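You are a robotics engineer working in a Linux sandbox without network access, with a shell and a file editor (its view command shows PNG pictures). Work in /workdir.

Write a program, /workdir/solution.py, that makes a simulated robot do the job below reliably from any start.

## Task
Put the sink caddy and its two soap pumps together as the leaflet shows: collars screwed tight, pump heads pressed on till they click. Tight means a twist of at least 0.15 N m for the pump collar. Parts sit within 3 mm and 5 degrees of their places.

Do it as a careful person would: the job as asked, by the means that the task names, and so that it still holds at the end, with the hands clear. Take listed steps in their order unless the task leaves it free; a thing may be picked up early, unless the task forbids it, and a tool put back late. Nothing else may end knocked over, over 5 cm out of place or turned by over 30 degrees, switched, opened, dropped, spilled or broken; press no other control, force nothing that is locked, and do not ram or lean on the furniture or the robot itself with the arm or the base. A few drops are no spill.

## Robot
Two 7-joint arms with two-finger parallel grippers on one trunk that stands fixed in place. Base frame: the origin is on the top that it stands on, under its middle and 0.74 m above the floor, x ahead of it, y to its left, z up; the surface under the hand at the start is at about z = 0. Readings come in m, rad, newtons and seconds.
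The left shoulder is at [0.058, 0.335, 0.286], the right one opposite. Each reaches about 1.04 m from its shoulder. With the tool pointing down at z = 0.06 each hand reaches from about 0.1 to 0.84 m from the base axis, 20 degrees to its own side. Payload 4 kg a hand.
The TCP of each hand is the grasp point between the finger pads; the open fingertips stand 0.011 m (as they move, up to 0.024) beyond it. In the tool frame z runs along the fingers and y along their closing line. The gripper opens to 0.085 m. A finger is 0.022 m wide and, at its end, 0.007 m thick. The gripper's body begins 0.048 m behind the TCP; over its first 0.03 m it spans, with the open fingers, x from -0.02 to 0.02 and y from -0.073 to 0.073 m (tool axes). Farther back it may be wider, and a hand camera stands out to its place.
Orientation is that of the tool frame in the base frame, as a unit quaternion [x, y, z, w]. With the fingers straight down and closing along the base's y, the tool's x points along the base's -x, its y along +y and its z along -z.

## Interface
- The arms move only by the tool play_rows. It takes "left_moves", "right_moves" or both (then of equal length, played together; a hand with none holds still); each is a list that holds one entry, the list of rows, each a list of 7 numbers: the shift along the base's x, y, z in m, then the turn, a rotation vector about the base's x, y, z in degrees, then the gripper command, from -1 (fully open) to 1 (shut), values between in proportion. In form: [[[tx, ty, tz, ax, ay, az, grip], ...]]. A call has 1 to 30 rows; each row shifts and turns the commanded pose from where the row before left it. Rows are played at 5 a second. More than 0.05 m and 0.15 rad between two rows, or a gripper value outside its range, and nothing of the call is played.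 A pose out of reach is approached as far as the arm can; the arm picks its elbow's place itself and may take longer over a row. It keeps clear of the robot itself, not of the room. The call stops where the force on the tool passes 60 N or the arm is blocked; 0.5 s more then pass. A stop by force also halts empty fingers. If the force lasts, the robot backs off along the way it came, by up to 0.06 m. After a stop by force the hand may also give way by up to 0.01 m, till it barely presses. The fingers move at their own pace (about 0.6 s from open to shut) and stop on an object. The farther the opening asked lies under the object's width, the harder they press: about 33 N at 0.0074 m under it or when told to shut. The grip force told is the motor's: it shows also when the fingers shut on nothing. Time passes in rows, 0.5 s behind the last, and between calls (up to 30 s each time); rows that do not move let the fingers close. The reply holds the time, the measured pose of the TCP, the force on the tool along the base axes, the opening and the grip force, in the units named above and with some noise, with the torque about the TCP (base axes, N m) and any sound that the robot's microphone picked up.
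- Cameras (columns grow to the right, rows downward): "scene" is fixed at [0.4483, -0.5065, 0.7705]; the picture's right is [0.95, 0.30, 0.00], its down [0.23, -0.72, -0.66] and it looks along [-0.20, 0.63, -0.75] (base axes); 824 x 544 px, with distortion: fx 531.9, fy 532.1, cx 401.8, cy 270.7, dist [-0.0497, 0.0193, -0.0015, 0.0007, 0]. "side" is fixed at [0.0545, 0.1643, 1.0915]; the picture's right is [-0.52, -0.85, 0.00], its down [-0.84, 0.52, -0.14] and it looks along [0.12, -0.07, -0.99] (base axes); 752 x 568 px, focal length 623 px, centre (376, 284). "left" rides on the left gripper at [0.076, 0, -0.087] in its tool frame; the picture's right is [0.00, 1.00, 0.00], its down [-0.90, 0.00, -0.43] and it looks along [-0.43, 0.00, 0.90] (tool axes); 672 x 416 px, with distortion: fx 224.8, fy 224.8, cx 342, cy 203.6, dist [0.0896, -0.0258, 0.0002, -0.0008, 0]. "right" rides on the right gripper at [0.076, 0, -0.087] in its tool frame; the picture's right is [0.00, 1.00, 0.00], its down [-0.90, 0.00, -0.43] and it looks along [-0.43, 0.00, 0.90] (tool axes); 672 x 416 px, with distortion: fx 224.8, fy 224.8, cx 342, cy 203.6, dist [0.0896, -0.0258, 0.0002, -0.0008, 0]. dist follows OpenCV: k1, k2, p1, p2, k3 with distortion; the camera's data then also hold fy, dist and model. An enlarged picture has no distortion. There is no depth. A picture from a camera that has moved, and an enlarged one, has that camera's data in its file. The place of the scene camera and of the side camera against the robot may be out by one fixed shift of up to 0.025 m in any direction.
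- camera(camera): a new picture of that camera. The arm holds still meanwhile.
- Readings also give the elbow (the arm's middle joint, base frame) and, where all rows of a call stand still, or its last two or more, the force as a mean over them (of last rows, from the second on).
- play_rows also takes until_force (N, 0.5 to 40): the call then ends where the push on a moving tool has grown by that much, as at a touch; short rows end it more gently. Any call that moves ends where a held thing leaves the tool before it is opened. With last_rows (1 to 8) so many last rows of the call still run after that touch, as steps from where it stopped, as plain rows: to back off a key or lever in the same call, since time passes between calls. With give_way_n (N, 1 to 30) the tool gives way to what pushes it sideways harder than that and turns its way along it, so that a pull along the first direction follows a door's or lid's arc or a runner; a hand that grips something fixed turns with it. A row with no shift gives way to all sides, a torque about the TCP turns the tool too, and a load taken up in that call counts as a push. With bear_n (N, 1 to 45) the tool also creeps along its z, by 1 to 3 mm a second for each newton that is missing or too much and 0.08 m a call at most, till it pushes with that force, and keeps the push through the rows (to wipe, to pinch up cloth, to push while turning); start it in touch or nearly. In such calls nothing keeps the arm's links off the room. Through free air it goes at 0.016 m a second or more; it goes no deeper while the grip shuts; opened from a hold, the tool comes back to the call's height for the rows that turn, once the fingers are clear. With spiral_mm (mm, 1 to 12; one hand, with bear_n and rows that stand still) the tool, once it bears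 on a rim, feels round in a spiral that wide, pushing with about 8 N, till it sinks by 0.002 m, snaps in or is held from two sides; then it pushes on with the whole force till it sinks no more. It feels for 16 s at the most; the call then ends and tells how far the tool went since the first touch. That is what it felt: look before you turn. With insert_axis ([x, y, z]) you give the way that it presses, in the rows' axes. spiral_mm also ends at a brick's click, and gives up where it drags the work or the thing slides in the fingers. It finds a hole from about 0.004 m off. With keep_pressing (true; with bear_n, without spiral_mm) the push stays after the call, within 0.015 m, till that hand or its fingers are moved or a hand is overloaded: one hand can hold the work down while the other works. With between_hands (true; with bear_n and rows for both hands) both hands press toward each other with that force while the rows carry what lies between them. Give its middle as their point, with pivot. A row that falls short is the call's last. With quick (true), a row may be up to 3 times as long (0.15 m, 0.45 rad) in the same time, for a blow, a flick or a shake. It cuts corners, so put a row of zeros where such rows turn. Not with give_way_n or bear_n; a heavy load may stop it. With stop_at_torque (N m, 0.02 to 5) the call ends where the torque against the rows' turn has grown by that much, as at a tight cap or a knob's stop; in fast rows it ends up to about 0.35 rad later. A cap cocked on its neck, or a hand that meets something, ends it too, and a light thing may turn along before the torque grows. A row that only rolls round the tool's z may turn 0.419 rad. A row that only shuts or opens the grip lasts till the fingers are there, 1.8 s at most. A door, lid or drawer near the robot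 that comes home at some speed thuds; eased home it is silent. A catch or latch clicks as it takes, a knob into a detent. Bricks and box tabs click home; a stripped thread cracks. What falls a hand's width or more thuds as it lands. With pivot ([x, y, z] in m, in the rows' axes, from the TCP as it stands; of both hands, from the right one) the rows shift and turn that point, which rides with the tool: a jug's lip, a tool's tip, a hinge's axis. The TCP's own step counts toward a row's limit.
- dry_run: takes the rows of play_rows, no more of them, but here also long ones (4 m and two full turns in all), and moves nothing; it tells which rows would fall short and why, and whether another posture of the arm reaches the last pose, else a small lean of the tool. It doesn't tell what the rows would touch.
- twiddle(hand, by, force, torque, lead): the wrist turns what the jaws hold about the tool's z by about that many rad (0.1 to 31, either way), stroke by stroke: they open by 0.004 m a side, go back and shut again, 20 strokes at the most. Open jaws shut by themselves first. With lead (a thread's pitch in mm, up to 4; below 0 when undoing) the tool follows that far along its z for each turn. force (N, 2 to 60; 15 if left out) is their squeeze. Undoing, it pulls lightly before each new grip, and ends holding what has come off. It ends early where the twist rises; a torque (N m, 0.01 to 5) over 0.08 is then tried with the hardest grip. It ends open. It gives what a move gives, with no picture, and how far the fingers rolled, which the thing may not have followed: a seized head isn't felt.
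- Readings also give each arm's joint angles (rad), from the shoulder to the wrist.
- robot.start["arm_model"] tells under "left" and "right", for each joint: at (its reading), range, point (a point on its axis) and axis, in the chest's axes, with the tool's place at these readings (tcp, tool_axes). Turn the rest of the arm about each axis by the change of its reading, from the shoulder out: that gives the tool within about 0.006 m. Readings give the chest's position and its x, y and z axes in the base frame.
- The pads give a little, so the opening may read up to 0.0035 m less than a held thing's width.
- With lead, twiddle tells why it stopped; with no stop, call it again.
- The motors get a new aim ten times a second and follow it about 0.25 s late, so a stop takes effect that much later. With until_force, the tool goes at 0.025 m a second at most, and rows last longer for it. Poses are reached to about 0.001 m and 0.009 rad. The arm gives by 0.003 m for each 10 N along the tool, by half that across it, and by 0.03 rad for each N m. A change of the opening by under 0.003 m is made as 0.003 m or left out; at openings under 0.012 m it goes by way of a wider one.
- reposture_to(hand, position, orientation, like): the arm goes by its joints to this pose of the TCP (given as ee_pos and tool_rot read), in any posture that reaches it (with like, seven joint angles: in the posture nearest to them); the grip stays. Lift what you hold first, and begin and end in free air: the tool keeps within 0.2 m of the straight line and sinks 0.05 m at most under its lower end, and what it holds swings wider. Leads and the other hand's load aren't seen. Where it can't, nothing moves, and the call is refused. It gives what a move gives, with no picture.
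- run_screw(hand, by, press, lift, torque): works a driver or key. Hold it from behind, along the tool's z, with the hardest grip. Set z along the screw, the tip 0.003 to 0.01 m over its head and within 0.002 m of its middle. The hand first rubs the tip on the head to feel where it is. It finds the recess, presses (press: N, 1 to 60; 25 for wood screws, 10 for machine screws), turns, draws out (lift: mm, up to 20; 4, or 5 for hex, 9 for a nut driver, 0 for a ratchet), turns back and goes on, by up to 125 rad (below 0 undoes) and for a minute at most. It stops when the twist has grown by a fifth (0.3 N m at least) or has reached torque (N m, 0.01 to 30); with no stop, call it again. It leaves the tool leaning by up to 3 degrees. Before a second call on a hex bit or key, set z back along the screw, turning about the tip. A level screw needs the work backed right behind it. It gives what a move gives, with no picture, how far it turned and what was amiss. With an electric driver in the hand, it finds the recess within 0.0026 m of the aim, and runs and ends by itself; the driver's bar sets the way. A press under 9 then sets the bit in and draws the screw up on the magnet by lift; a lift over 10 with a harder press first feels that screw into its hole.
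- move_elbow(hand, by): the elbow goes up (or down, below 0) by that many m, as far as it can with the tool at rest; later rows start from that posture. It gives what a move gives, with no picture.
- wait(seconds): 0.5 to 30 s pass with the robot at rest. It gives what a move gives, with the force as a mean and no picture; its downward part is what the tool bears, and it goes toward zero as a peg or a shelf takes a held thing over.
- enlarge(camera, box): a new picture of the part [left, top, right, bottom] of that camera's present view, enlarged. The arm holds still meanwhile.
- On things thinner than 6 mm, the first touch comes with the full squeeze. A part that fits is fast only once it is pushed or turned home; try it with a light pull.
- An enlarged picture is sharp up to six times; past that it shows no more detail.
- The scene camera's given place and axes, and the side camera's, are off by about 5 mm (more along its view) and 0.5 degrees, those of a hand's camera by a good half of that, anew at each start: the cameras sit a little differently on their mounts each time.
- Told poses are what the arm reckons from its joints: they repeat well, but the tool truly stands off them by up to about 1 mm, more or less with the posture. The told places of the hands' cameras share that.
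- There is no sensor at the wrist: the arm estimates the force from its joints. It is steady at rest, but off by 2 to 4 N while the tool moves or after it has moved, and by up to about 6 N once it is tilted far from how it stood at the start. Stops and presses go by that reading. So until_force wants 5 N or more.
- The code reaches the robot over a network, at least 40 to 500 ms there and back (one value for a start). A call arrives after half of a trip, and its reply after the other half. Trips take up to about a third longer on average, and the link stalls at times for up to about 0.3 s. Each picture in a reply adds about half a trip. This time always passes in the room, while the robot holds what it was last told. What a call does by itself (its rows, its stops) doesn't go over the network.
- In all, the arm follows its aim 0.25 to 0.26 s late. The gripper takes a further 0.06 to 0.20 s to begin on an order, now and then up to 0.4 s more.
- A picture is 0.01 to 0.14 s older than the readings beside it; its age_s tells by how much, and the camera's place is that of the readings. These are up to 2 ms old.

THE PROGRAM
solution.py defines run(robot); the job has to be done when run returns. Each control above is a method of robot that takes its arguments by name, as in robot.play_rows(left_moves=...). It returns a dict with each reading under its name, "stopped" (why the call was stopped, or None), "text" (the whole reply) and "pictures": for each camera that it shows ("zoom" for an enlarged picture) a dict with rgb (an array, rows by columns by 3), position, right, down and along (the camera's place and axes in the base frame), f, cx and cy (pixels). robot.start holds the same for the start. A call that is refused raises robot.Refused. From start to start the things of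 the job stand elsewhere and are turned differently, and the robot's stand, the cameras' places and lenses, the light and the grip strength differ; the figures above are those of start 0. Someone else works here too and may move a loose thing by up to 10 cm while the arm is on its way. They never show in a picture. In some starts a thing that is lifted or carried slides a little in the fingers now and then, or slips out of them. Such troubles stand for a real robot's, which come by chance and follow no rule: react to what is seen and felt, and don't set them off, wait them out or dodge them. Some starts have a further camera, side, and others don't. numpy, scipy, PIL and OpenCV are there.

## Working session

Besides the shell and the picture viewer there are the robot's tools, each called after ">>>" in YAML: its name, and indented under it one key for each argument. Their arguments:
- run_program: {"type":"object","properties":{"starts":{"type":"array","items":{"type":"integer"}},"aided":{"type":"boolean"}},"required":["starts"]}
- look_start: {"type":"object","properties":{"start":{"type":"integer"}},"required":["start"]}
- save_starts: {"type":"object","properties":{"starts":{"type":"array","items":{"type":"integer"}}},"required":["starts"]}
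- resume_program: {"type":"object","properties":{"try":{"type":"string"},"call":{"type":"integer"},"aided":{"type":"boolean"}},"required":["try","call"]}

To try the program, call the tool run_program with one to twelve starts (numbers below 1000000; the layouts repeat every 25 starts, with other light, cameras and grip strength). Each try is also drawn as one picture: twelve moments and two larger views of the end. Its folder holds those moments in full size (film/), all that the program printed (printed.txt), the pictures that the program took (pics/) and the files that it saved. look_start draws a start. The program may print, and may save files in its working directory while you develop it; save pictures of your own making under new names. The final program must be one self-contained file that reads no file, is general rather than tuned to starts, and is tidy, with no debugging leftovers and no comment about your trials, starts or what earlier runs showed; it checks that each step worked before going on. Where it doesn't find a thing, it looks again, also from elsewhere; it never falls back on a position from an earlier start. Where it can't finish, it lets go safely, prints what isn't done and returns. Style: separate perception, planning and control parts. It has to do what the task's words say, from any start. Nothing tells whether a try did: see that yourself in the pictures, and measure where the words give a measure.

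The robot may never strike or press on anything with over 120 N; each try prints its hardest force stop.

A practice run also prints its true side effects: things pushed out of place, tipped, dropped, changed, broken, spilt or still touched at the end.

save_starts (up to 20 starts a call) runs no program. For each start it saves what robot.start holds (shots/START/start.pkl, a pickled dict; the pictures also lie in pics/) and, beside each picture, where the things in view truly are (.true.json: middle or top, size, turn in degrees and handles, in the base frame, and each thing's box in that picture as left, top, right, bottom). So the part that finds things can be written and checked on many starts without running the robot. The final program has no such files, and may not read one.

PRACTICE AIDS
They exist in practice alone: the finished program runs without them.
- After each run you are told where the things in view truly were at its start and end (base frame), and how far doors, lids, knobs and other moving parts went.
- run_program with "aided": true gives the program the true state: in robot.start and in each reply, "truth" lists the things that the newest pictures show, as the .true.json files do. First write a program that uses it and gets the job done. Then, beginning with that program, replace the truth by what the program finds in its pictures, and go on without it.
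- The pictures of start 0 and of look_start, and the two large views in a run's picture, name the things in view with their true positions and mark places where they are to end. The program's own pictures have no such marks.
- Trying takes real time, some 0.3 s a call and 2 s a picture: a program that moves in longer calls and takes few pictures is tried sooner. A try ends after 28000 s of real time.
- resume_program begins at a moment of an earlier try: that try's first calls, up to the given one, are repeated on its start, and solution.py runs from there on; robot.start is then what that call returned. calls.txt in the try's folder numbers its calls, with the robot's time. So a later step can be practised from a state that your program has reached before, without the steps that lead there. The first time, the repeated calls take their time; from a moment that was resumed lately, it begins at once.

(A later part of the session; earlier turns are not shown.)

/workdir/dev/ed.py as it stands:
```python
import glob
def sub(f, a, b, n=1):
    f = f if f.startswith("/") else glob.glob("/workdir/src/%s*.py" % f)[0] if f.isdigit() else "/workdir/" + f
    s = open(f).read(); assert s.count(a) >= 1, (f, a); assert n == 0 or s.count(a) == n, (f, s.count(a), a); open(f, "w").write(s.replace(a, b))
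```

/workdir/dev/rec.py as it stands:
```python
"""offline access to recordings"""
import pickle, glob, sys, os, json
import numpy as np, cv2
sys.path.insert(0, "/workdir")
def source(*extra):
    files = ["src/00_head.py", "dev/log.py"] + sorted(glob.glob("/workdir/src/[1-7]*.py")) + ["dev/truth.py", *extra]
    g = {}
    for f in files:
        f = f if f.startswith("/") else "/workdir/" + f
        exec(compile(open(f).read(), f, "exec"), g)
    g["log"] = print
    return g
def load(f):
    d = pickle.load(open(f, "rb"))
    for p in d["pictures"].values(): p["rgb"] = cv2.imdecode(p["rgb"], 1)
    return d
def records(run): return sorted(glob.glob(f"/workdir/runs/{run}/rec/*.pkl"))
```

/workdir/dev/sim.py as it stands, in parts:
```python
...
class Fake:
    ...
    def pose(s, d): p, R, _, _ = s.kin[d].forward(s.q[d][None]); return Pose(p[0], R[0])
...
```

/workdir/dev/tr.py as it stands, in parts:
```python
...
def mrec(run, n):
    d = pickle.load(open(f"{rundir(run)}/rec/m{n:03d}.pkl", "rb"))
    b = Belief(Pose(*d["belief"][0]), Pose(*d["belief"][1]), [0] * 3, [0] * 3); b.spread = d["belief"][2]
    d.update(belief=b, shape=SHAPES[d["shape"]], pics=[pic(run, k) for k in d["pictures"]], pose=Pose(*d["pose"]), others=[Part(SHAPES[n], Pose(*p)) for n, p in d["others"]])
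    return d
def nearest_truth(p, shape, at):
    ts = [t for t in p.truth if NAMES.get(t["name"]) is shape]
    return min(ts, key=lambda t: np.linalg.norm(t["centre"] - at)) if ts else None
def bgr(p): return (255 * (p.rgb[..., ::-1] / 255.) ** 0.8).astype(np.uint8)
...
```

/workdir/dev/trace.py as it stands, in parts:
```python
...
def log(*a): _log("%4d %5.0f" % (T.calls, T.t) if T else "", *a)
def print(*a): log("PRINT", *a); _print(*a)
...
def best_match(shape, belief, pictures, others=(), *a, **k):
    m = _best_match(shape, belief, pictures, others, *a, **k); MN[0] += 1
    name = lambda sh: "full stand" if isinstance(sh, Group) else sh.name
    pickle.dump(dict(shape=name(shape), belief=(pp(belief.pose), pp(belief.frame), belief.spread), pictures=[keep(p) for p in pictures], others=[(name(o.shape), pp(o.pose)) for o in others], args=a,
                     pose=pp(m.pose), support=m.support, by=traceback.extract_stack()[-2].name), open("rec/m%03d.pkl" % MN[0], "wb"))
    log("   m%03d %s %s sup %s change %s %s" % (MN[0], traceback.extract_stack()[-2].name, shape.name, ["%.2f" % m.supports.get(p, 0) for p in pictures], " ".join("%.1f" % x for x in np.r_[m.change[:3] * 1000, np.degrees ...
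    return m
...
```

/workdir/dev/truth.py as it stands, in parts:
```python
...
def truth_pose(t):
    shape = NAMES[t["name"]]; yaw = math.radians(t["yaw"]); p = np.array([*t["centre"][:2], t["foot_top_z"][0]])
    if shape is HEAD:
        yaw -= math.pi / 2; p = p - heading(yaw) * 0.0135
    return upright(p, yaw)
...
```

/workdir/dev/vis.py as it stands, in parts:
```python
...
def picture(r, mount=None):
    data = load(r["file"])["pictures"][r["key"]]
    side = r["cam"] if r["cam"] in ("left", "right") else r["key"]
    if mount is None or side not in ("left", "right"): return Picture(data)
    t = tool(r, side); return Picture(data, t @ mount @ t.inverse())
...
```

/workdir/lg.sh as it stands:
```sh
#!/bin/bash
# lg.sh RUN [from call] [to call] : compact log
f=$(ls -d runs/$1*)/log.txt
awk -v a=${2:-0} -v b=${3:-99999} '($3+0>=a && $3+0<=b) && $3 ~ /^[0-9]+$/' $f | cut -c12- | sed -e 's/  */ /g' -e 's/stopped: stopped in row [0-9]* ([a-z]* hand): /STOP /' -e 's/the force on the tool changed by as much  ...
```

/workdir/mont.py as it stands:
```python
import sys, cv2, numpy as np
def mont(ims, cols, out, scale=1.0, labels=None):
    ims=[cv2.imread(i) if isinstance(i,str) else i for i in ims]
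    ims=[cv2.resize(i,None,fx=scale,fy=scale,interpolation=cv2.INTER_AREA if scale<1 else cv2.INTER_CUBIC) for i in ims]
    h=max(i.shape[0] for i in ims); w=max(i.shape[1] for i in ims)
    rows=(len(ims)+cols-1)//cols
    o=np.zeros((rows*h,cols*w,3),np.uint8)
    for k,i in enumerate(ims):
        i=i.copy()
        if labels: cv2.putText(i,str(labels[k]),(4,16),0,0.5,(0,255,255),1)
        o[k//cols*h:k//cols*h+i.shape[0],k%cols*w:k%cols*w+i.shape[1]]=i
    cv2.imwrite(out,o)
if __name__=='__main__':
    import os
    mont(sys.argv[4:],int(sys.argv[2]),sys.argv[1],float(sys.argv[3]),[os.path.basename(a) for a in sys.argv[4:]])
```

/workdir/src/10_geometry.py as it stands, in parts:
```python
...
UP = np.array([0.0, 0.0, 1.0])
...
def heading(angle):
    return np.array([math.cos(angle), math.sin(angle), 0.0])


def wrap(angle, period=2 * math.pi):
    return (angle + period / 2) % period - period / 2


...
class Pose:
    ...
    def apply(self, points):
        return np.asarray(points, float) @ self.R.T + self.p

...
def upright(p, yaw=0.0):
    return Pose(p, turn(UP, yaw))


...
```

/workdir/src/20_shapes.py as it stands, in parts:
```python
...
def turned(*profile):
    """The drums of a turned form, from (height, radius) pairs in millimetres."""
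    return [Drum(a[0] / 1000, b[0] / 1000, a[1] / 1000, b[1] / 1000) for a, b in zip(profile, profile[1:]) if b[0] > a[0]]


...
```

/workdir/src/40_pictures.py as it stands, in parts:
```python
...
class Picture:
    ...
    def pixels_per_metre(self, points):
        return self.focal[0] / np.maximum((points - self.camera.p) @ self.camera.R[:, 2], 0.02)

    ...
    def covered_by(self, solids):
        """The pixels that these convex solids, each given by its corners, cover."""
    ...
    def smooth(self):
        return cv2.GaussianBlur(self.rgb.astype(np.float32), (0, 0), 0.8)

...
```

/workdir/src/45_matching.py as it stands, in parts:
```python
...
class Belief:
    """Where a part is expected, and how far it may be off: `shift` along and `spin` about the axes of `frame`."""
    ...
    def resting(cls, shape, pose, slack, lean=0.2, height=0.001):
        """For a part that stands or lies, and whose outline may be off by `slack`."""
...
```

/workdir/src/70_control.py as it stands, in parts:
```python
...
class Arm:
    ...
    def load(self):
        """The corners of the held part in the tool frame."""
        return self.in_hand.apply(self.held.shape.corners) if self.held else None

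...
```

```bash
cd /workdir/dev; python3 - <<'E'
from tr import *
ims=[];lab=[]
for run,n in (("024_start0",146),("024_start0",148),("024_start0",149),("024_start0",153),("024_start0",154),("024_start0",157),("024_start0",164),("024_start0",171),("024_start0",172)):
    d=mrec(run,n); ims.append(bgr(d["pics"][-1])); lab.append("m%d"%n)
mont(ims,3,"/workdir/tmp/m1.png",0.75,lab)
E
```

```text
(no output)
```

View /workdir/tmp/m1.png

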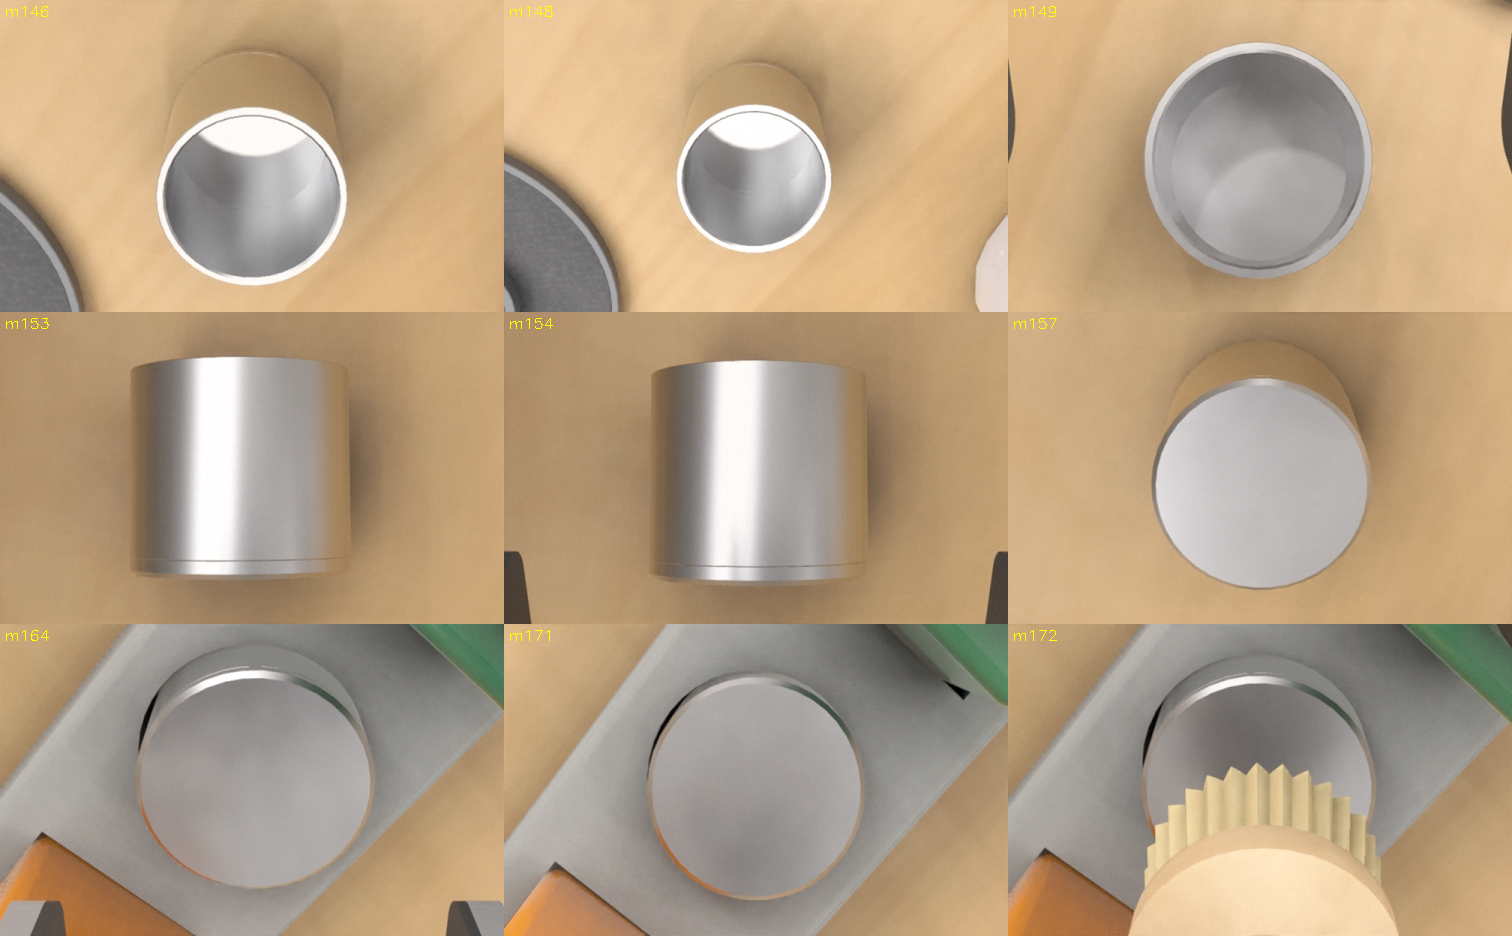

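```bash
cd /workdir; for s in 27 31 29; do echo == $s; W=150 ./lg.sh 024_start$s | grep -E "m[0-9]+ [a-z_]+ head|PRINT" | head -14; done
```

```text
== 27
 13 0 m011 bear_out head sup ['0.36'] change -1.1 0.6 -0.1 -0.0 0.0 -1.5 err 17.0 796.6 -0.1 yaw -0.2 tilt 0.0/0
 14 0 m012 bear_out head sup ['0.30'] change -4.5 4.3 0.2 -0.0 -0.0 0.5 err 17.6 612.3 0.2 yaw 13.0 tilt 0.0/0
 15 0 m013 bear_out head sup ['0.22'] change -7.5 3.3 -0.1 -0.0 -0.0 -1.2 err 98.6 195.3 -0.1 yaw -44.9 tilt 0.0/0
 34 0 m030 bear_out head sup ['0.84'] change 3.0 1.7 -0.3 0.0 -0.0 -2.2 err 1.2 -1.1 -0.3 yaw -15.2 tilt 0.0/0
 35 0 m031 bear_out head sup ['0.34'] change 8.1 5.8 0.3 -0.0 -0.0 5.3 err -75.5 50.7 0.3 yaw -173.5 tilt 0.0/0
 36 0 m032 bear_out head sup ['0.19'] change 10.6 -4.7 0.1 0.0 0.0 -7.6 err 20.8 136.5 0.1 yaw -43.1 tilt 0.0/0
 37 0 m033 bear_out head sup ['0.25'] change 8.7 5.9 0.2 0.0 -0.0 1.8 err -137.2 -0.9 0.2 yaw -22.5 tilt 0.0/0
 50 38 m043 bear_out head sup ['0.63'] change 1.4 -3.4 -0.1 -0.0 -0.0 0.5 err 4.5 -4.0 -0.1 yaw 58.0 tilt 0.0/0
 551 932 m139 measure head sup ['0.56'] change 4.0 -2.4 0.2 -0.0 -0.0 -3.4 err 1.2 -0.7 0.1 yaw 54.6 tilt 0.0/0
 554 935 m140 measure head sup ['0.54', '0.53'] change 0.2 0.4 1.6 0.0 0.0 -0.4 err 1.1 -1.2 1.6 yaw 54.2 tilt 0.1/0
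 554 935 m141 measure head sup ['0.58'] change -0.4 -0.3 0.1 -0.0 0.0 2.8 err 1.5 -0.4 0.1 yaw 57.3 tilt 0.1/0
 558 943 PRINT Setback: the fingers met something beside the head.
 563 951 m142 measure head sup ['0.79'] change 0.4 -0.4 0.1 0.0 -0.0 15.2 err 0.7 -0.9 -0.2 yaw -0.0 tilt 0.0/0
 566 954 m143 measure head sup ['0.79', '0.79'] change 0.0 -0.1 -0.2 0.0 -0.0 -0.1 err 0.7 -0.9 -0.4 yaw -0.1 tilt 0.0/0
== 31
 14 0 m012 bear_out head sup ['0.20'] change 1.4 1.3 -0.0 -0.0 0.0 7.3 err 269.6 579.4 -0.0 yaw -102.2 tilt 0.0/0
 15 0 m013 bear_out head sup ['0.29'] change 0.0 3.2 0.1 -0.0 0.0 -6.9 err 284.2 725.3 0.1 yaw 119.8 tilt 0.0/0
 16 0 m014 bear_out head sup ['0.23'] change -6.4 -2.5 -0.0 -0.0 -0.0 2.6 err 305.8 571.6 -0.0 yaw -95.6 tilt 0.0/0
 31 0 m027 bear_out head sup ['0.85'] change 0.9 0.1 -0.2 -0.0 -0.0 -7.9 err 1.2 -1.9 -0.2 yaw 2.1 tilt 0.0/0
 32 0 m028 bear_out head sup ['0.29'] change -3.0 -7.3 -0.1 -0.0 -0.0 -8.9 err -178.4 13.9 -0.1 yaw -28.4 tilt 0.0/0
 33 0 m029 bear_out head sup ['0.69'] change -8.0 -5.6 -0.5 0.0 -0.0 -8.9 err 0.6 -0.4 -0.5 yaw 106.6 tilt 0.0/0
 226 352 PRINT Setback: the spring is not where it was.
 469 789 PRINT Setback: the fingers did not close on the collar.
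 476 798 PRINT Setback: the collar is not where it was.
 570 1014 m143 measure head sup ['0.81'] change 0.8 -0.9 -0.3 -0.0 -0.0 -1.8 err 1.1 -0.7 -0.5 yaw 0.4 tilt 0.0/0
 573 1018 m144 measure head sup ['0.79', '0.81'] change 0.2 0.0 0.7 -0.0 0.0 -0.0 err 1.1 -0.9 0.2 yaw 0.3 tilt 0.1/0
 589 1046 m147 measure_held head sup ['0.78'] change -0.6 0.1 -0.1 -0.0 0.0 -0.2 err 1.0 -0.5 0.6 yaw 0.0 tilt 0.2/0
 589 1046 m148 measure_held head sup ['0.79'] change -0.7 0.1 0.1 -0.0 0.1 -0.3 err 1.0 -0.6 0.4 yaw 0.1 tilt 0.2/0
 600 1067 m149 measure head sup ['0.77'] change -0.5 -0.3 1.1 -0.6 -0.7 -0.4 err 0.8 -0.3 0.2 yaw -0.5 tilt 0.9/1
== 29
 12 0 m010 bear_out head sup ['0.32'] change 1.4 7.0 0.2 -0.0 -0.0 -2.2 err 209.5 710.7 0.2 yaw 148.6 tilt 0.0/0
 13 0 m011 bear_out head sup ['0.21'] change 1.4 1.4 0.0 -0.0 0.0 7.5 err 405.5 469.1 0.0 yaw -10.5 tilt 0.0/0
 14 0 m012 bear_out head sup ['0.17'] change 0.8 1.6 0.0 0.0 0.0 2.7 err 97.0 529.4 0.0 yaw -161.5 tilt 0.0/0
 32 0 m028 bear_out head sup ['0.77'] change -1.5 2.6 -0.3 -0.0 -0.0 -3.7 err 0.2 -0.3 -0.3 yaw 1.3 tilt 0.0/0
 33 0 m029 bear_out head sup ['0.21'] change 3.2 -4.1 -0.1 0.0 0.0 1.2 err 73.8 -43.8 -0.1 yaw -163.0 tilt 0.0/0
 47 47 m040 bear_out head sup ['0.41'] change 4.0 3.0 0.3 0.0 -0.0 -6.3 err 204.3 713.8 0.3 yaw 43.2 tilt 0.0/0
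 48 47 m041 bear_out head sup ['0.17'] change -5.7 3.3 -0.3 -0.0 0.0 -5.8 err 414.6 666.1 -0.3 yaw 156.2 tilt 0.0/0
 49 47 m042 bear_out head sup ['0.26'] change 4.1 -2.9 0.2 -0.0 0.0 -1.6 err 128.4 283.9 0.2 yaw -19.6 tilt 0.0/0
 60 66 m050 bear_out head sup ['0.15'] change 3.8 4.2 -0.2 -0.0 -0.0 1.6 err 5.5 -324.8 -0.2 yaw 130.4 tilt 0.0/0
 61 66 m051 bear_out head sup ['0.20'] change 0.0 8.4 -0.4 -0.0 0.0 10.8 err 117.8 -320.6 -0.4 yaw 139.6 tilt 0.0/0
 62 66 m052 bear_out head sup ['0.13'] change 1.1 5.8 -0.3 -0.0 0.0 2.7 err -101.2 -323.2 -0.3 yaw 131.4 tilt 0.0/0
 70 79 m057 bear_out head sup ['0.16'] change 8.8 -4.9 -0.3 0.0 0.0 -0.7 err -92.8 -183.0 -0.3 yaw 161.3 tilt 0.0/0
 71 79 m058 bear_out head sup ['0.19'] change 0.9 1.1 -0.0 0.0 0.0 10.2 err 106.4 -328.1 -0.0 yaw 139.0 tilt 0.0/0
 75 91 m059 bear_out head sup ['0.14'] change -1.5 -0.5 0.0 -0.0 0.0 0.6 err 64.0 963.9 0.0 yaw 38.8 tilt 0.0/0
```

```bash
cd /workdir/dev; cat > t_cup.py <<'E'
from tr import *
def rough(picture, shape, pose, r):
    top = pose.apply(shape.middle) + UP * shape.height / 2
    ring = top + r * np.array([heading(a) for a in np.arange(24) * math.pi / 12])
    density, light = picture.pixels_per_metre(top), np.log(picture.smooth.mean(-1) + 10)
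    inside = picture.covered_by([ring]) & ~picture.hidden
    fine, coarse = (cv2.GaussianBlur(light, (0, 0), reach * density) for reach in (0.0004, 0.0012))
    d = np.abs(fine - coarse)[inside]
    return (d.mean(), np.percentile(d, 95), inside.sum() / picture.covered_by([ring]).sum()) if inside.any() else (0, 0, 0)
for d_ in sorted(glob.glob("/workdir/runs/0*/rec"))[::-1]:
    run = d_.split("/")[-2]; out = []; last = None
    for f in sorted(glob.glob(d_ + "/m*.pkl")):
        raw = pickle.load(open(f, "rb"))
        if raw["by"] not in ("bear_out", "measure") or raw["shape"] != sys.argv[1] or raw["support"] < 0.45 or raw["pictures"][-1] == last: continue
        last = raw["pictures"][-1]
        n = int(f[-7:-4]); d = mrec(run, n); p = d["pics"][-1]; sh = d["shape"]
        if abs(d["pose"].R[2, 2]) < 0.9: continue
        t = nearest_truth(p, sh, d["pose"].apply(sh.middle))
        out.append("%d[%s] %.0f/%.0f%s" % (n, t and t.get("tilt"), *(1000 * np.array(rough(p, sh, d["pose"], float(sys.argv[2]))[:2])), "" if rough(p, sh, d["pose"], float(sys.argv[2]))[2] > 0.95 else "*"))
    if out: print(run, " ".join(out[:16]))
E
python3 t_cup.py cup 0.02
```

```text
024_start36 30[0] 8/20 153[0] 7/20 154[0] 8/20 157[0] 6/18 158[0] 8/20 159[0] 6/17 160[0] 6/21 161[0] 9/26 166[0] 9/27 169[0] 9/25
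024_start35 11[0] 8/21 132[0] 6/17 133[0] 9/23 138[0] 11/29 140[0] 12/29
024_start34 73[0] 7/19 163[0] 16/76 164[0] 14/70 169[0] 19/63 172[0] 8/23 173[0] 14/71*
024_start33 25[0] 6/18 123[0] 8/22 124[0] 10/30 129[0] 15/54 132[0] 9/29 133[0] 21/73*
024_start32 11[0] 13/54 127[0] 7/18 128[0] 8/23 133[0] 11/32 136[0] 8/21 137[0] 9/26*
024_start31 26[0] 6/15 166[0] 12/31 167[0] 13/37 172[0] 11/31
024_start30 8[0] 18/111* 150[0] 6/18 151[0] 8/22 156[0] 10/31
024_start29 39[0] 6/13
024_start28 53[0] 6/12 151[0] 7/20 152[0] 8/21 155[0] 7/23 156[0] 8/23 161[0] 12/40 164[0] 9/25 165[0] 7/18*
024_start27 10[0] 6/19 192[0] 7/24 193[0] 8/22 199[0] 8/21 202[0] 8/22
024_start26 45[0] 7/17 175[0] 9/22 176[0] 11/29 179[0] 17/76 180[0] 18/75 185[0] 11/37 188[0] 11/43* 189[0] 0/0*
024_start0 40[0] 7/18 146[0] 12/50 147[0] 8/21 148[0] 11/51 149[0] 7/23 150[0] 6/21 157[180] 1/4 158[180] 2/4 164[None] 2/5 167[None] 2/5 168[None] 3/8* 171[180] 2/5 172[180] 3/8* 175[180] 2/5 176[180] 3/8* 179[180] 2/5
022_start32 10[0] 14/58
022_start26 49[0] 7/16
022_start25 40[0] 7/17 178[0] 15/73 179[0] 11/29 180[0] 14/75
020_start25 41[0] 7/17
```

```bash
cd /workdir; for d in runs/024_*; do echo $d $(head -1 $d/log.txt | cut -c1-25) "|" $(tail -1 $d/log.txt | cut -c1-30) $(stat -c %y $d/rec/m001.pkl | cut -c12-19) $(stat -c %y $d/log.txt | cut -c12-19); done; cat dev/log.py; grep -h SHUT runs/024_*/log.txt | cut -c12-170
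```

```text
runs/024_start0 4 2 2 0 | 4928 373 2041 2955 END 05:16:02 06:38:06
runs/024_start26 6 2 2 0 | 2426 102 745 1304 END 05:16:29 05:56:49
runs/024_start27 6 2 2 0 | 2607 90 854 1407 END 05:16:33 05:59:54
runs/024_start28 9 2 2 0 | 2375 91 748 1262 END 05:17:03 05:56:29
runs/024_start29 11 2 2 0 | 6500 1229 1955 4136 END 05:17:06 07:05:15
runs/024_start30 5 2 2 0 | 2357 74 709 1253 END 05:16:05 05:55:16
runs/024_start31 6 2 2 0 | 2431 89 758 1362 END 05:16:34 05:56:59
runs/024_start32 9 2 2 0 | 2229 67 664 1172 END 05:17:07 05:54:07
runs/024_start33 5 2 2 0 | 2078 70 663 1061 END 05:16:29 05:51:03
runs/024_start34 5 2 2 0 | 2525 83 732 1395 END 05:16:05 05:58:05
runs/024_start35 9 2 2 0 | 2040 68 658 1001 END 05:17:07 05:50:58
runs/024_start36 5 2 2 0 | 2544 101 787 1420 END 05:16:06 05:58:26

import time as _time
_T0 = _time.time()
np.set_printoptions(precision=4, suppress=True, linewidth=200)
_print = print
def log(*a):
    with open("log.txt", "a") as f:
        _print("%5.0f %4.0f" % (_time.time() - _T0, _time.process_time()), *a, file=f)
 614  1037    SHUT right play_rows 0.0518 0.0 [0.2086 0.3802 0.0669] [0.2092 0.3804 0.1552] [2.7, -0.6, -0.4] t: 1036.7
1401  2055    SHUT right play_rows 0.0323 0.0 [0.3003 0.0863 0.2197] [0.253  0.2174 0.2601] [2.0, -2.8, -1.9] t: 2055.3
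1554  2294    SHUT left play_rows 0.0323 0.0 [ 0.4892 -0.0864  0.214 ] [ 0.4884 -0.0858  0.1385] [1.9, -1.8, 1.8] t: 2293.5
 473   764    SHUT right play_rows 0.0488 0.0 [0.0537 0.1142 0.0322] [0.0537 0.1141 0.0321] [0.6, -0.1, 1.3] t: 764.3
 563  1185    SHUT right play_rows 0.0256 0.0 [0.1706 0.114  0.04  ] [0.1707 0.1148 0.1396] [1.9, -0.5, -1.6] t: 1184.8
 134   169    SHUT right wait 0.0317 0.0 [0.0993 0.154  0.2764] [0.0993 0.154  0.2764] [0.9, -0.1, -0.3] t: 168.9
 469   789    SHUT right play_rows 0.0484 0.0 [ 0.0283 -0.4323  0.0322] [ 0.0283 -0.4323  0.0321] [-0.1, 2.2, -1.3] t: 788.7
  82   113    SHUT right play_rows 0.0799 0.0 [0.2268 0.1983 0.0302] [0.2265 0.1979 0.1572] [-1.3, 0.8, -1.2] t: 112.7
 101   144    SHUT right play_rows 0.0799 0.0 [0.2328 0.2061 0.028 ] [0.2323 0.2072 0.1384] [-1.2, -0.5, 0.3] t: 144.2
 711  1290    SHUT right play_rows 0.052 0.0029 [0.2001 0.1609 0.1908] [0.43   0.0384 0.1866] [-1.0, 0.2, 0.1] t: 1290.3
```

```bash
cd /workdir; W=170 ./lg.sh 024_start29 555 640 | grep -E "head|PRINT|scan" | head -30
```

```text
 556 1172 m151 measure head sup ['0.76', '0.79'] change 0.0 -0.0 0.2 -0.0 0.0 -0.0 err 0.1 -0.2 -0.3 yaw 0.2 tilt 0.1/0
 561 1182 grip head 0.0256
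 563 1185 PRINT Setback: the head slipped out of the right hand.
 568 1192 scan p153 right [0.1704 0.1144 0.1655]
 569 1192 m152 bear_out head sup ['0.76'] change -3.2 2.3 -0.6 0.0 -0.0 4.0 true tilt 180 centre err [-9.8425 -8.759 -0.783 ]
 569 1192 STEP head for the amber bottle
 570 1199 dock get head left [ 0.4309 -0.104 -0.0003] tilt -15 cost 1.0
 577 1218 m153 measure head sup ['0.83'] change 2.0 0.2 -0.8 -0.1 -0.1 -1.4 err -1.1 1.1 -1.1 yaw -0.1 tilt 0.1/0
 580 1222 m154 measure head sup ['0.77', '0.76'] change 0.3 -0.1 1.0 0.0 -0.0 -0.2 err -1.5 1.0 -0.1 yaw -0.3 tilt 0.1/0
 585 1233 grip head 0.0256
 587 1236 dock put head left [0.292 0.3574 0.1481] tilt -15 cost 1.7
 597 1252 m157 measure_held head sup ['0.63'] change -0.2 0.1 0.1 -0.0 0.1 0.2 err 0.3 -0.5 -0.0 yaw -0.2 tilt 0.2/1
 597 1252 m158 measure_held head sup ['0.78'] change -1.6 0.1 1.7 -0.0 -0.4 0.1 err -1.5 -1.0 -1.2 yaw -0.2 tilt 0.5/1
 608 1274 m159 measure head sup ['0.79'] change -0.7 -0.1 0.7 -0.2 -0.9 0.1 err -0.9 -0.9 -0.5 yaw -0.0 tilt 0.9/1
 609 1276 confirm head for the amber bottle [-0.6596 -0.1355 0.6919] yaw 0.1
 609 1276 STEP head for the green bottle
 609 1276 PRINT Setback: no hand can get at the head for the green bottle.
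 611 1279 scan p161 left [0.2953 0.3585 0.2511]
 612 1279 m160 bear_out head sup ['0.76'] change 1.9 0.7 -0.5 0.0 -0.0 3.3 true tilt 180 centre err [-9.9493 -9.7053 -0.6815]
 612 1279 STEP head for the green bottle
 612 1279 PRINT Setback: no hand can get at the head for the green bottle.
 613 1279 scan p163 left [0.2953 0.3585 0.2511]
 614 1279 m161 bear_out head sup ['0.27'] change -0.3 0.3 0.2 -0.0 -0.0 -2.7 true tilt 180 centre err [-9.0044 -7.8587 0.0753]
 615 1279 m162 bear_out head sup ['0.25'] change 3.0 -1.9 -0.1 0.2 -0.3 9.0 true tilt 180 centre err [153.7695 18.3964 0.3828]
 616 1279 m163 bear_out head sup ['0.39'] change 4.2 -1.8 0.3 0.1 -0.2 1.2 true tilt 180 centre err [-8.3849 -6.8782 0.7851]
 617 1279 m164 bear_out head sup ['0.31'] change -0.5 -0.3 -0.1 0.4 -0.4 3.1 true tilt 180 centre err [-9.2694 -7.9736 0.3606]
 618 1279 m165 bear_out head sup ['0.27'] change 3.1 1.4 -0.1 -0.2 -0.1 -8.0 true tilt 180 centre err [175.257 11.3212 0.3228]
 619 1279 m166 bear_out head sup ['0.21'] change -1.2 3.4 -0.2 0.0 0.0 4.5 true tilt 180 centre err [178.6853 15.4356 -0.3062]
 621 1303 scan p170 left [0.2382 0.265 0.3405]
 623 1308 m167 bear_out head sup ['0.45'] change -0.5 -2.1 -0.0 -0.0 -0.0 4.5 true tilt 180 centre err [-9.4979 -8.922 -0.1524]
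```

```bash
cd /workdir/dev; python3 - <<'E'
from tr import *
ims=[];lab=[]
for run,n in (("024_start29",152),("024_start29",160),("024_start29",167),("024_start27",43),("024_start27",139),("024_start31",29)):
    d=mrec(run,n); p=d["pics"][-1]; ims.append((255*(p.rgb[...,::-1]/255.)**0.6).astype(np.uint8)); lab.append("m%d"%n)
mont(ims,3,"/workdir/tmp/m1.png",0.75,lab)
E
```

```text
(no output)
```

View /workdir/tmp/m1.png

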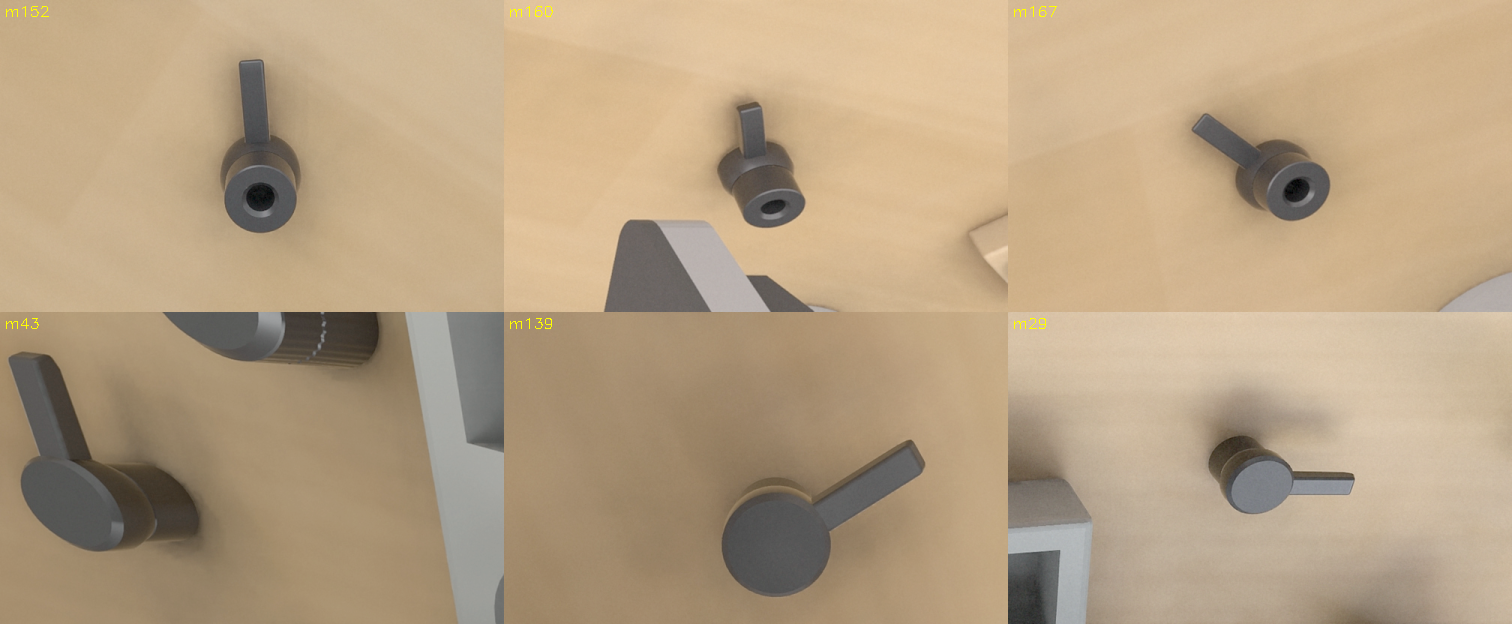

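```bash
cd /workdir/dev; python3 - <<'E'
from ed import sub
sub("20", """            yield self.ring(angles, share), np.c_[-np.sin(angles), np.cos(angles), 0 * angles], 1 + hollow * share
""", """            mouth = hollow and share == (2 * eye[2] > self.low + self.high)
            yield self.ring(angles, share), np.c_[-np.sin(angles), np.cos(angles), 0 * angles], 1 + mouth
""")
sub("20", "turned((0, 4.2), (11, 4.2)), repeats=1", "turned((0, 5.6), (1.5, 4.2), (11, 4.2)), repeats=1")
E
cat > t_riv.py <<'E'
from tr import *
import time
def rivals(shape, pose, rests):
    spot = pose.apply(shape.middle) * [1, 1, 0]
    for rest in rests:
        count = 1 if abs(rest.R[2, 2]) > 0.99 and not shape.repeats else 12
        for yaw in np.arange(count) * 2 * math.pi / count:
            yield upright(spot, yaw) @ rest
for d_ in sorted(glob.glob("/workdir/runs/024*/rec")):
    run = d_.split("/")[-2]; cnt = 0
    for f in sorted(glob.glob(d_ + "/m*.pkl")):
        raw = pickle.load(open(f, "rb"))
        if raw["by"] != "bear_out" or raw["shape"] not in sys.argv[1:] or raw["support"] < 0.4: continue
        cnt += 1
        if cnt > 6: break
        n = int(f[-7:-4]); d = mrec(run, n); p = d["pics"][-1]; sh = d["shape"]; t0 = time.time()
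        res = {}
        for k, rest in enumerate(sh.rests):
            ms = [best_match(sh, Belief.resting(sh, r, 0.004), [p], d["others"], 0.0016, tries=1) for r in rivals(sh, d["pose"], [rest])]
            res[k] = max(ms, key=lambda m: m.support)
        m = max(res.values(), key=lambda m: m.support)
        t = nearest_truth(p, sh, m.pose.apply(sh.middle)); e = np.linalg.norm(t["centre"] - m.pose.apply(sh.middle)) if t else 9
        print(run, n, sh.name, "e %.3f tilt %s" % (e, t and t.get("tilt")), "old %.2f" % d["support"], " ".join("%.2f" % x.support for x in res.values()), "yawerr %.0f" % (math.degrees(wrap(m.pose.yaw - truth_pose(t).yaw)) if t else 0), "%.1fs" % (time.time() - t0), flush=True)
E
export OMP_NUM_THREADS=1; (python3 t_riv.py head > ../tmp/riv_h.txt &  python3 t_riv.py collar cup > ../tmp/riv_c.txt; wait); cat ../tmp/riv_h.txt ../tmp/riv_c.txt
```

```text
024_start0 12 head e 0.014 tilt 0 old 0.71 0.71 0.31 0.28 0.30 yawerr -1 6.5s
024_start0 31 head e 0.014 tilt 0 old 0.83 0.84 0.27 0.29 0.44 yawerr -1 5.9s
024_start26 37 head e 0.013 tilt 0 old 0.84 0.83 0.50 0.28 0.37 yawerr -1 5.8s
024_start26 80 head e 0.013 tilt 0 old 0.74 0.73 0.49 0.26 0.46 yawerr -0 5.1s
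024_start27 30 head e 0.012 tilt 0 old 0.84 0.84 0.36 0.50 0.46 yawerr -2 5.5s
024_start27 43 head e 0.018 tilt 0 old 0.63 0.73 0.37 0.55 0.44 yawerr -2 5.6s
024_start27 158 head e 0.010 tilt 27 old 0.55 0.57 0.53 0.32 0.35 yawerr -2 4.9s
024_start28 34 head e 0.013 tilt 0 old 0.83 0.83 0.53 0.27 0.31 yawerr -1 5.4s
024_start28 35 head e 0.013 tilt 0 old 0.86 0.78 0.53 0.29 0.33 yawerr 29 5.3s
024_start29 28 head e 0.014 tilt 0 old 0.77 0.77 0.30 0.28 0.30 yawerr 1 5.2s
024_start29 40 head e 0.750 tilt 0 old 0.41 0.41 0.27 0.28 0.30 yawerr 40 4.9s
024_start29 72 head e 0.013 tilt 0 old 0.68 0.68 0.29 0.28 0.30 yawerr -0 5.1s
024_start29 152 head e 0.013 tilt 180 old 0.76 0.44 0.81 0.27 0.25 yawerr 142 5.0s
024_start29 160 head e 0.014 tilt 180 old 0.76 0.35 0.74 0.33 0.29 yawerr -149 4.8s
024_start29 167 head e 0.014 tilt 180 old 0.45 0.45 0.79 0.29 0.27 yawerr 130 4.6s
024_start30 25 head e 0.015 tilt 0 old 0.79 0.79 0.32 0.44 0.27 yawerr 0 4.9s
024_start30 37 head e 0.671 tilt 0 old 0.41 0.43 0.31 0.27 0.31 yawerr 139 4.6s
024_start30 47 head e 0.014 tilt 0 old 0.70 0.70 0.30 0.33 0.30 yawerr 1 4.9s
024_start31 27 head e 0.015 tilt 0 old 0.85 0.85 0.30 0.31 0.34 yawerr 2 5.6s
024_start31 29 head e 0.014 tilt 0 old 0.69 0.82 0.41 0.33 0.31 yawerr 1 5.5s
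024_start31 153 head e 0.014 tilt 0 old 0.80 0.80 0.57 0.36 0.29 yawerr 1 5.6s
024_start32 26 head e 0.014 tilt 0 old 0.69 0.69 0.43 0.25 0.22 yawerr -0 5.4s
024_start32 27 head e 0.013 tilt 0 old 0.77 0.77 0.45 0.48 0.27 yawerr 1 5.5s
024_start33 10 head e 0.016 tilt 0 old 0.79 0.78 0.31 0.35 0.32 yawerr 0 5.6s
024_start33 11 head e 0.012 tilt 0 old 0.76 0.76 0.35 0.35 0.38 yawerr 0 5.5s
024_start34 19 head e 0.014 tilt 0 old 0.78 0.78 0.25 0.39 0.30 yawerr 2 5.1s
024_start34 20 head e 0.012 tilt 0 old 0.70 0.70 0.53 0.46 0.26 yawerr 1 5.1s
024_start35 28 head e 0.013 tilt 0 old 0.82 0.82 0.30 0.29 0.32 yawerr -2 5.3s
024_start35 38 head e 0.014 tilt 0 old 0.88 0.88 0.29 0.48 0.26 yawerr 1 5.4s
024_start36 31 head e 0.014 tilt 0 old 0.77 0.78 0.29 0.42 0.36 yawerr -2 5.3s
024_start36 32 head e 0.014 tilt 0 old 0.61 0.76 0.35 0.41 0.56 yawerr 3 5.5s
024_start0 16 collar e 0.001 tilt 0 old 0.72 0.72 0.42 0.64 yawerr -55 1.7s
024_start0 40 cup e 0.002 tilt 0 old 0.78 0.78 0.58 0.77 yawerr -62 1.1s
024_start0 41 collar e 0.002 tilt 0 old 0.75 0.75 0.57 0.46 yawerr 171 1.4s
024_start0 148 cup e 0.001 tilt 0 old 0.76 0.74 0.25 0.76 yawerr -85 1.0s
024_start26 19 collar e 0.001 tilt 0 old 0.67 0.68 0.38 0.59 yawerr 88 1.3s
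024_start26 41 collar e 0.001 tilt 0 old 0.77 0.77 0.41 0.62 yawerr -76 1.5s
024_start26 45 cup e 0.002 tilt 0 old 0.82 0.83 0.41 0.84 yawerr 138 1.0s
024_start27 10 cup e 0.002 tilt 0 old 0.86 0.86 0.26 0.81 yawerr -47 1.0s
024_start27 34 collar e 0.002 tilt 0 old 0.76 0.76 0.52 0.49 yawerr -21 1.4s
024_start27 44 collar e 0.005 tilt 0 old 0.71 0.71 0.51 0.37 yawerr -102 1.4s
024_start28 15 collar e 0.003 tilt 0 old 0.72 0.72 0.35 0.59 yawerr -112 1.2s
024_start28 53 cup e 0.003 tilt 0 old 0.70 0.69 0.54 0.70 yawerr 167 1.4s
024_start28 54 collar e 0.004 tilt 0 old 0.74 0.74 0.55 0.49 yawerr -164 1.4s
024_start28 121 collar e 0.001 tilt 0 old 0.62 0.63 0.28 0.48 yawerr -163 1.4s
024_start29 30 collar e 0.001 tilt 0 old 0.69 0.70 0.26 0.53 yawerr -16 1.4s
024_start29 39 cup e 0.004 tilt 0 old 0.78 0.78 0.55 0.77 yawerr 126 1.1s
024_start29 68 collar e 0.001 tilt 0 old 0.75 0.75 0.53 0.58 yawerr 93 1.1s
024_start30 8 cup e 0.000 tilt 0 old 0.74 0.74 0.51 0.73 yawerr 174 0.8s
024_start30 48 collar e 0.001 tilt 0 old 0.70 0.70 0.33 0.55 yawerr -169 1.4s
024_start30 54 collar e 0.002 tilt 0 old 0.73 0.73 0.54 0.54 yawerr 45 1.4s
024_start31 26 cup e 0.002 tilt 0 old 0.88 0.88 0.56 0.79 yawerr 85 1.0s
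024_start31 30 collar e 0.001 tilt 0 old 0.77 0.77 0.45 0.58 yawerr -54 1.3s
024_start31 36 collar e 0.000 tilt 0 old 0.69 0.70 0.43 0.61 yawerr -110 1.3s
024_start31 131 collar e 0.001 tilt 0 old 0.75 0.75 0.55 0.47 yawerr -55 1.2s
024_start32 11 cup e 0.001 tilt 0 old 0.87 0.87 0.35 0.83 yawerr 99 1.0s
024_start32 15 collar e 0.001 tilt 0 old 0.69 0.70 0.51 0.45 yawerr -98 1.2s
024_start32 31 collar e 0.001 tilt 0 old 0.63 0.64 0.29 0.52 yawerr -151 1.1s
024_start33 12 collar e 0.002 tilt 0 old 0.79 0.80 0.47 0.62 yawerr 137 1.2s
024_start33 25 cup e 0.001 tilt 0 old 0.82 0.82 0.25 0.90 yawerr 167 1.0s
024_start33 26 collar e 0.000 tilt 0 old 0.66 0.67 0.29 0.50 yawerr 87 1.4s
024_start34 21 collar e 0.001 tilt 0 old 0.66 0.68 0.27 0.53 yawerr 85 1.1s
024_start34 37 collar e 0.000 tilt 0 old 0.62 0.63 0.31 0.60 yawerr -17 1.2s
024_start34 73 cup e 0.001 tilt 0 old 0.58 0.81 0.50 0.76 yawerr 55 0.9s
024_start35 11 cup e 0.003 tilt 0 old 0.78 0.78 0.43 0.71 yawerr -151 0.9s
024_start35 32 collar e 0.001 tilt 0 old 0.71 0.71 0.52 0.44 yawerr -130 1.2s
024_start35 33 collar e 0.001 tilt 0 old 0.78 0.78 0.53 0.37 yawerr -110 1.4s
024_start36 30 cup e 0.002 tilt 0 old 0.72 0.71 0.53 0.73 yawerr 19 0.8s
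024_start36 33 collar e 0.001 tilt 0 old 0.60 0.59 0.36 0.54 yawerr 73 1.2s
024_start36 34 collar e 0.001 tilt 0 old 0.71 0.71 0.54 0.54 yawerr -9 1.4s
024_start36 159 cup e 0.001 tilt 0 old 0.82 0.81 0.26 0.78 yawerr 64 1.2s
```

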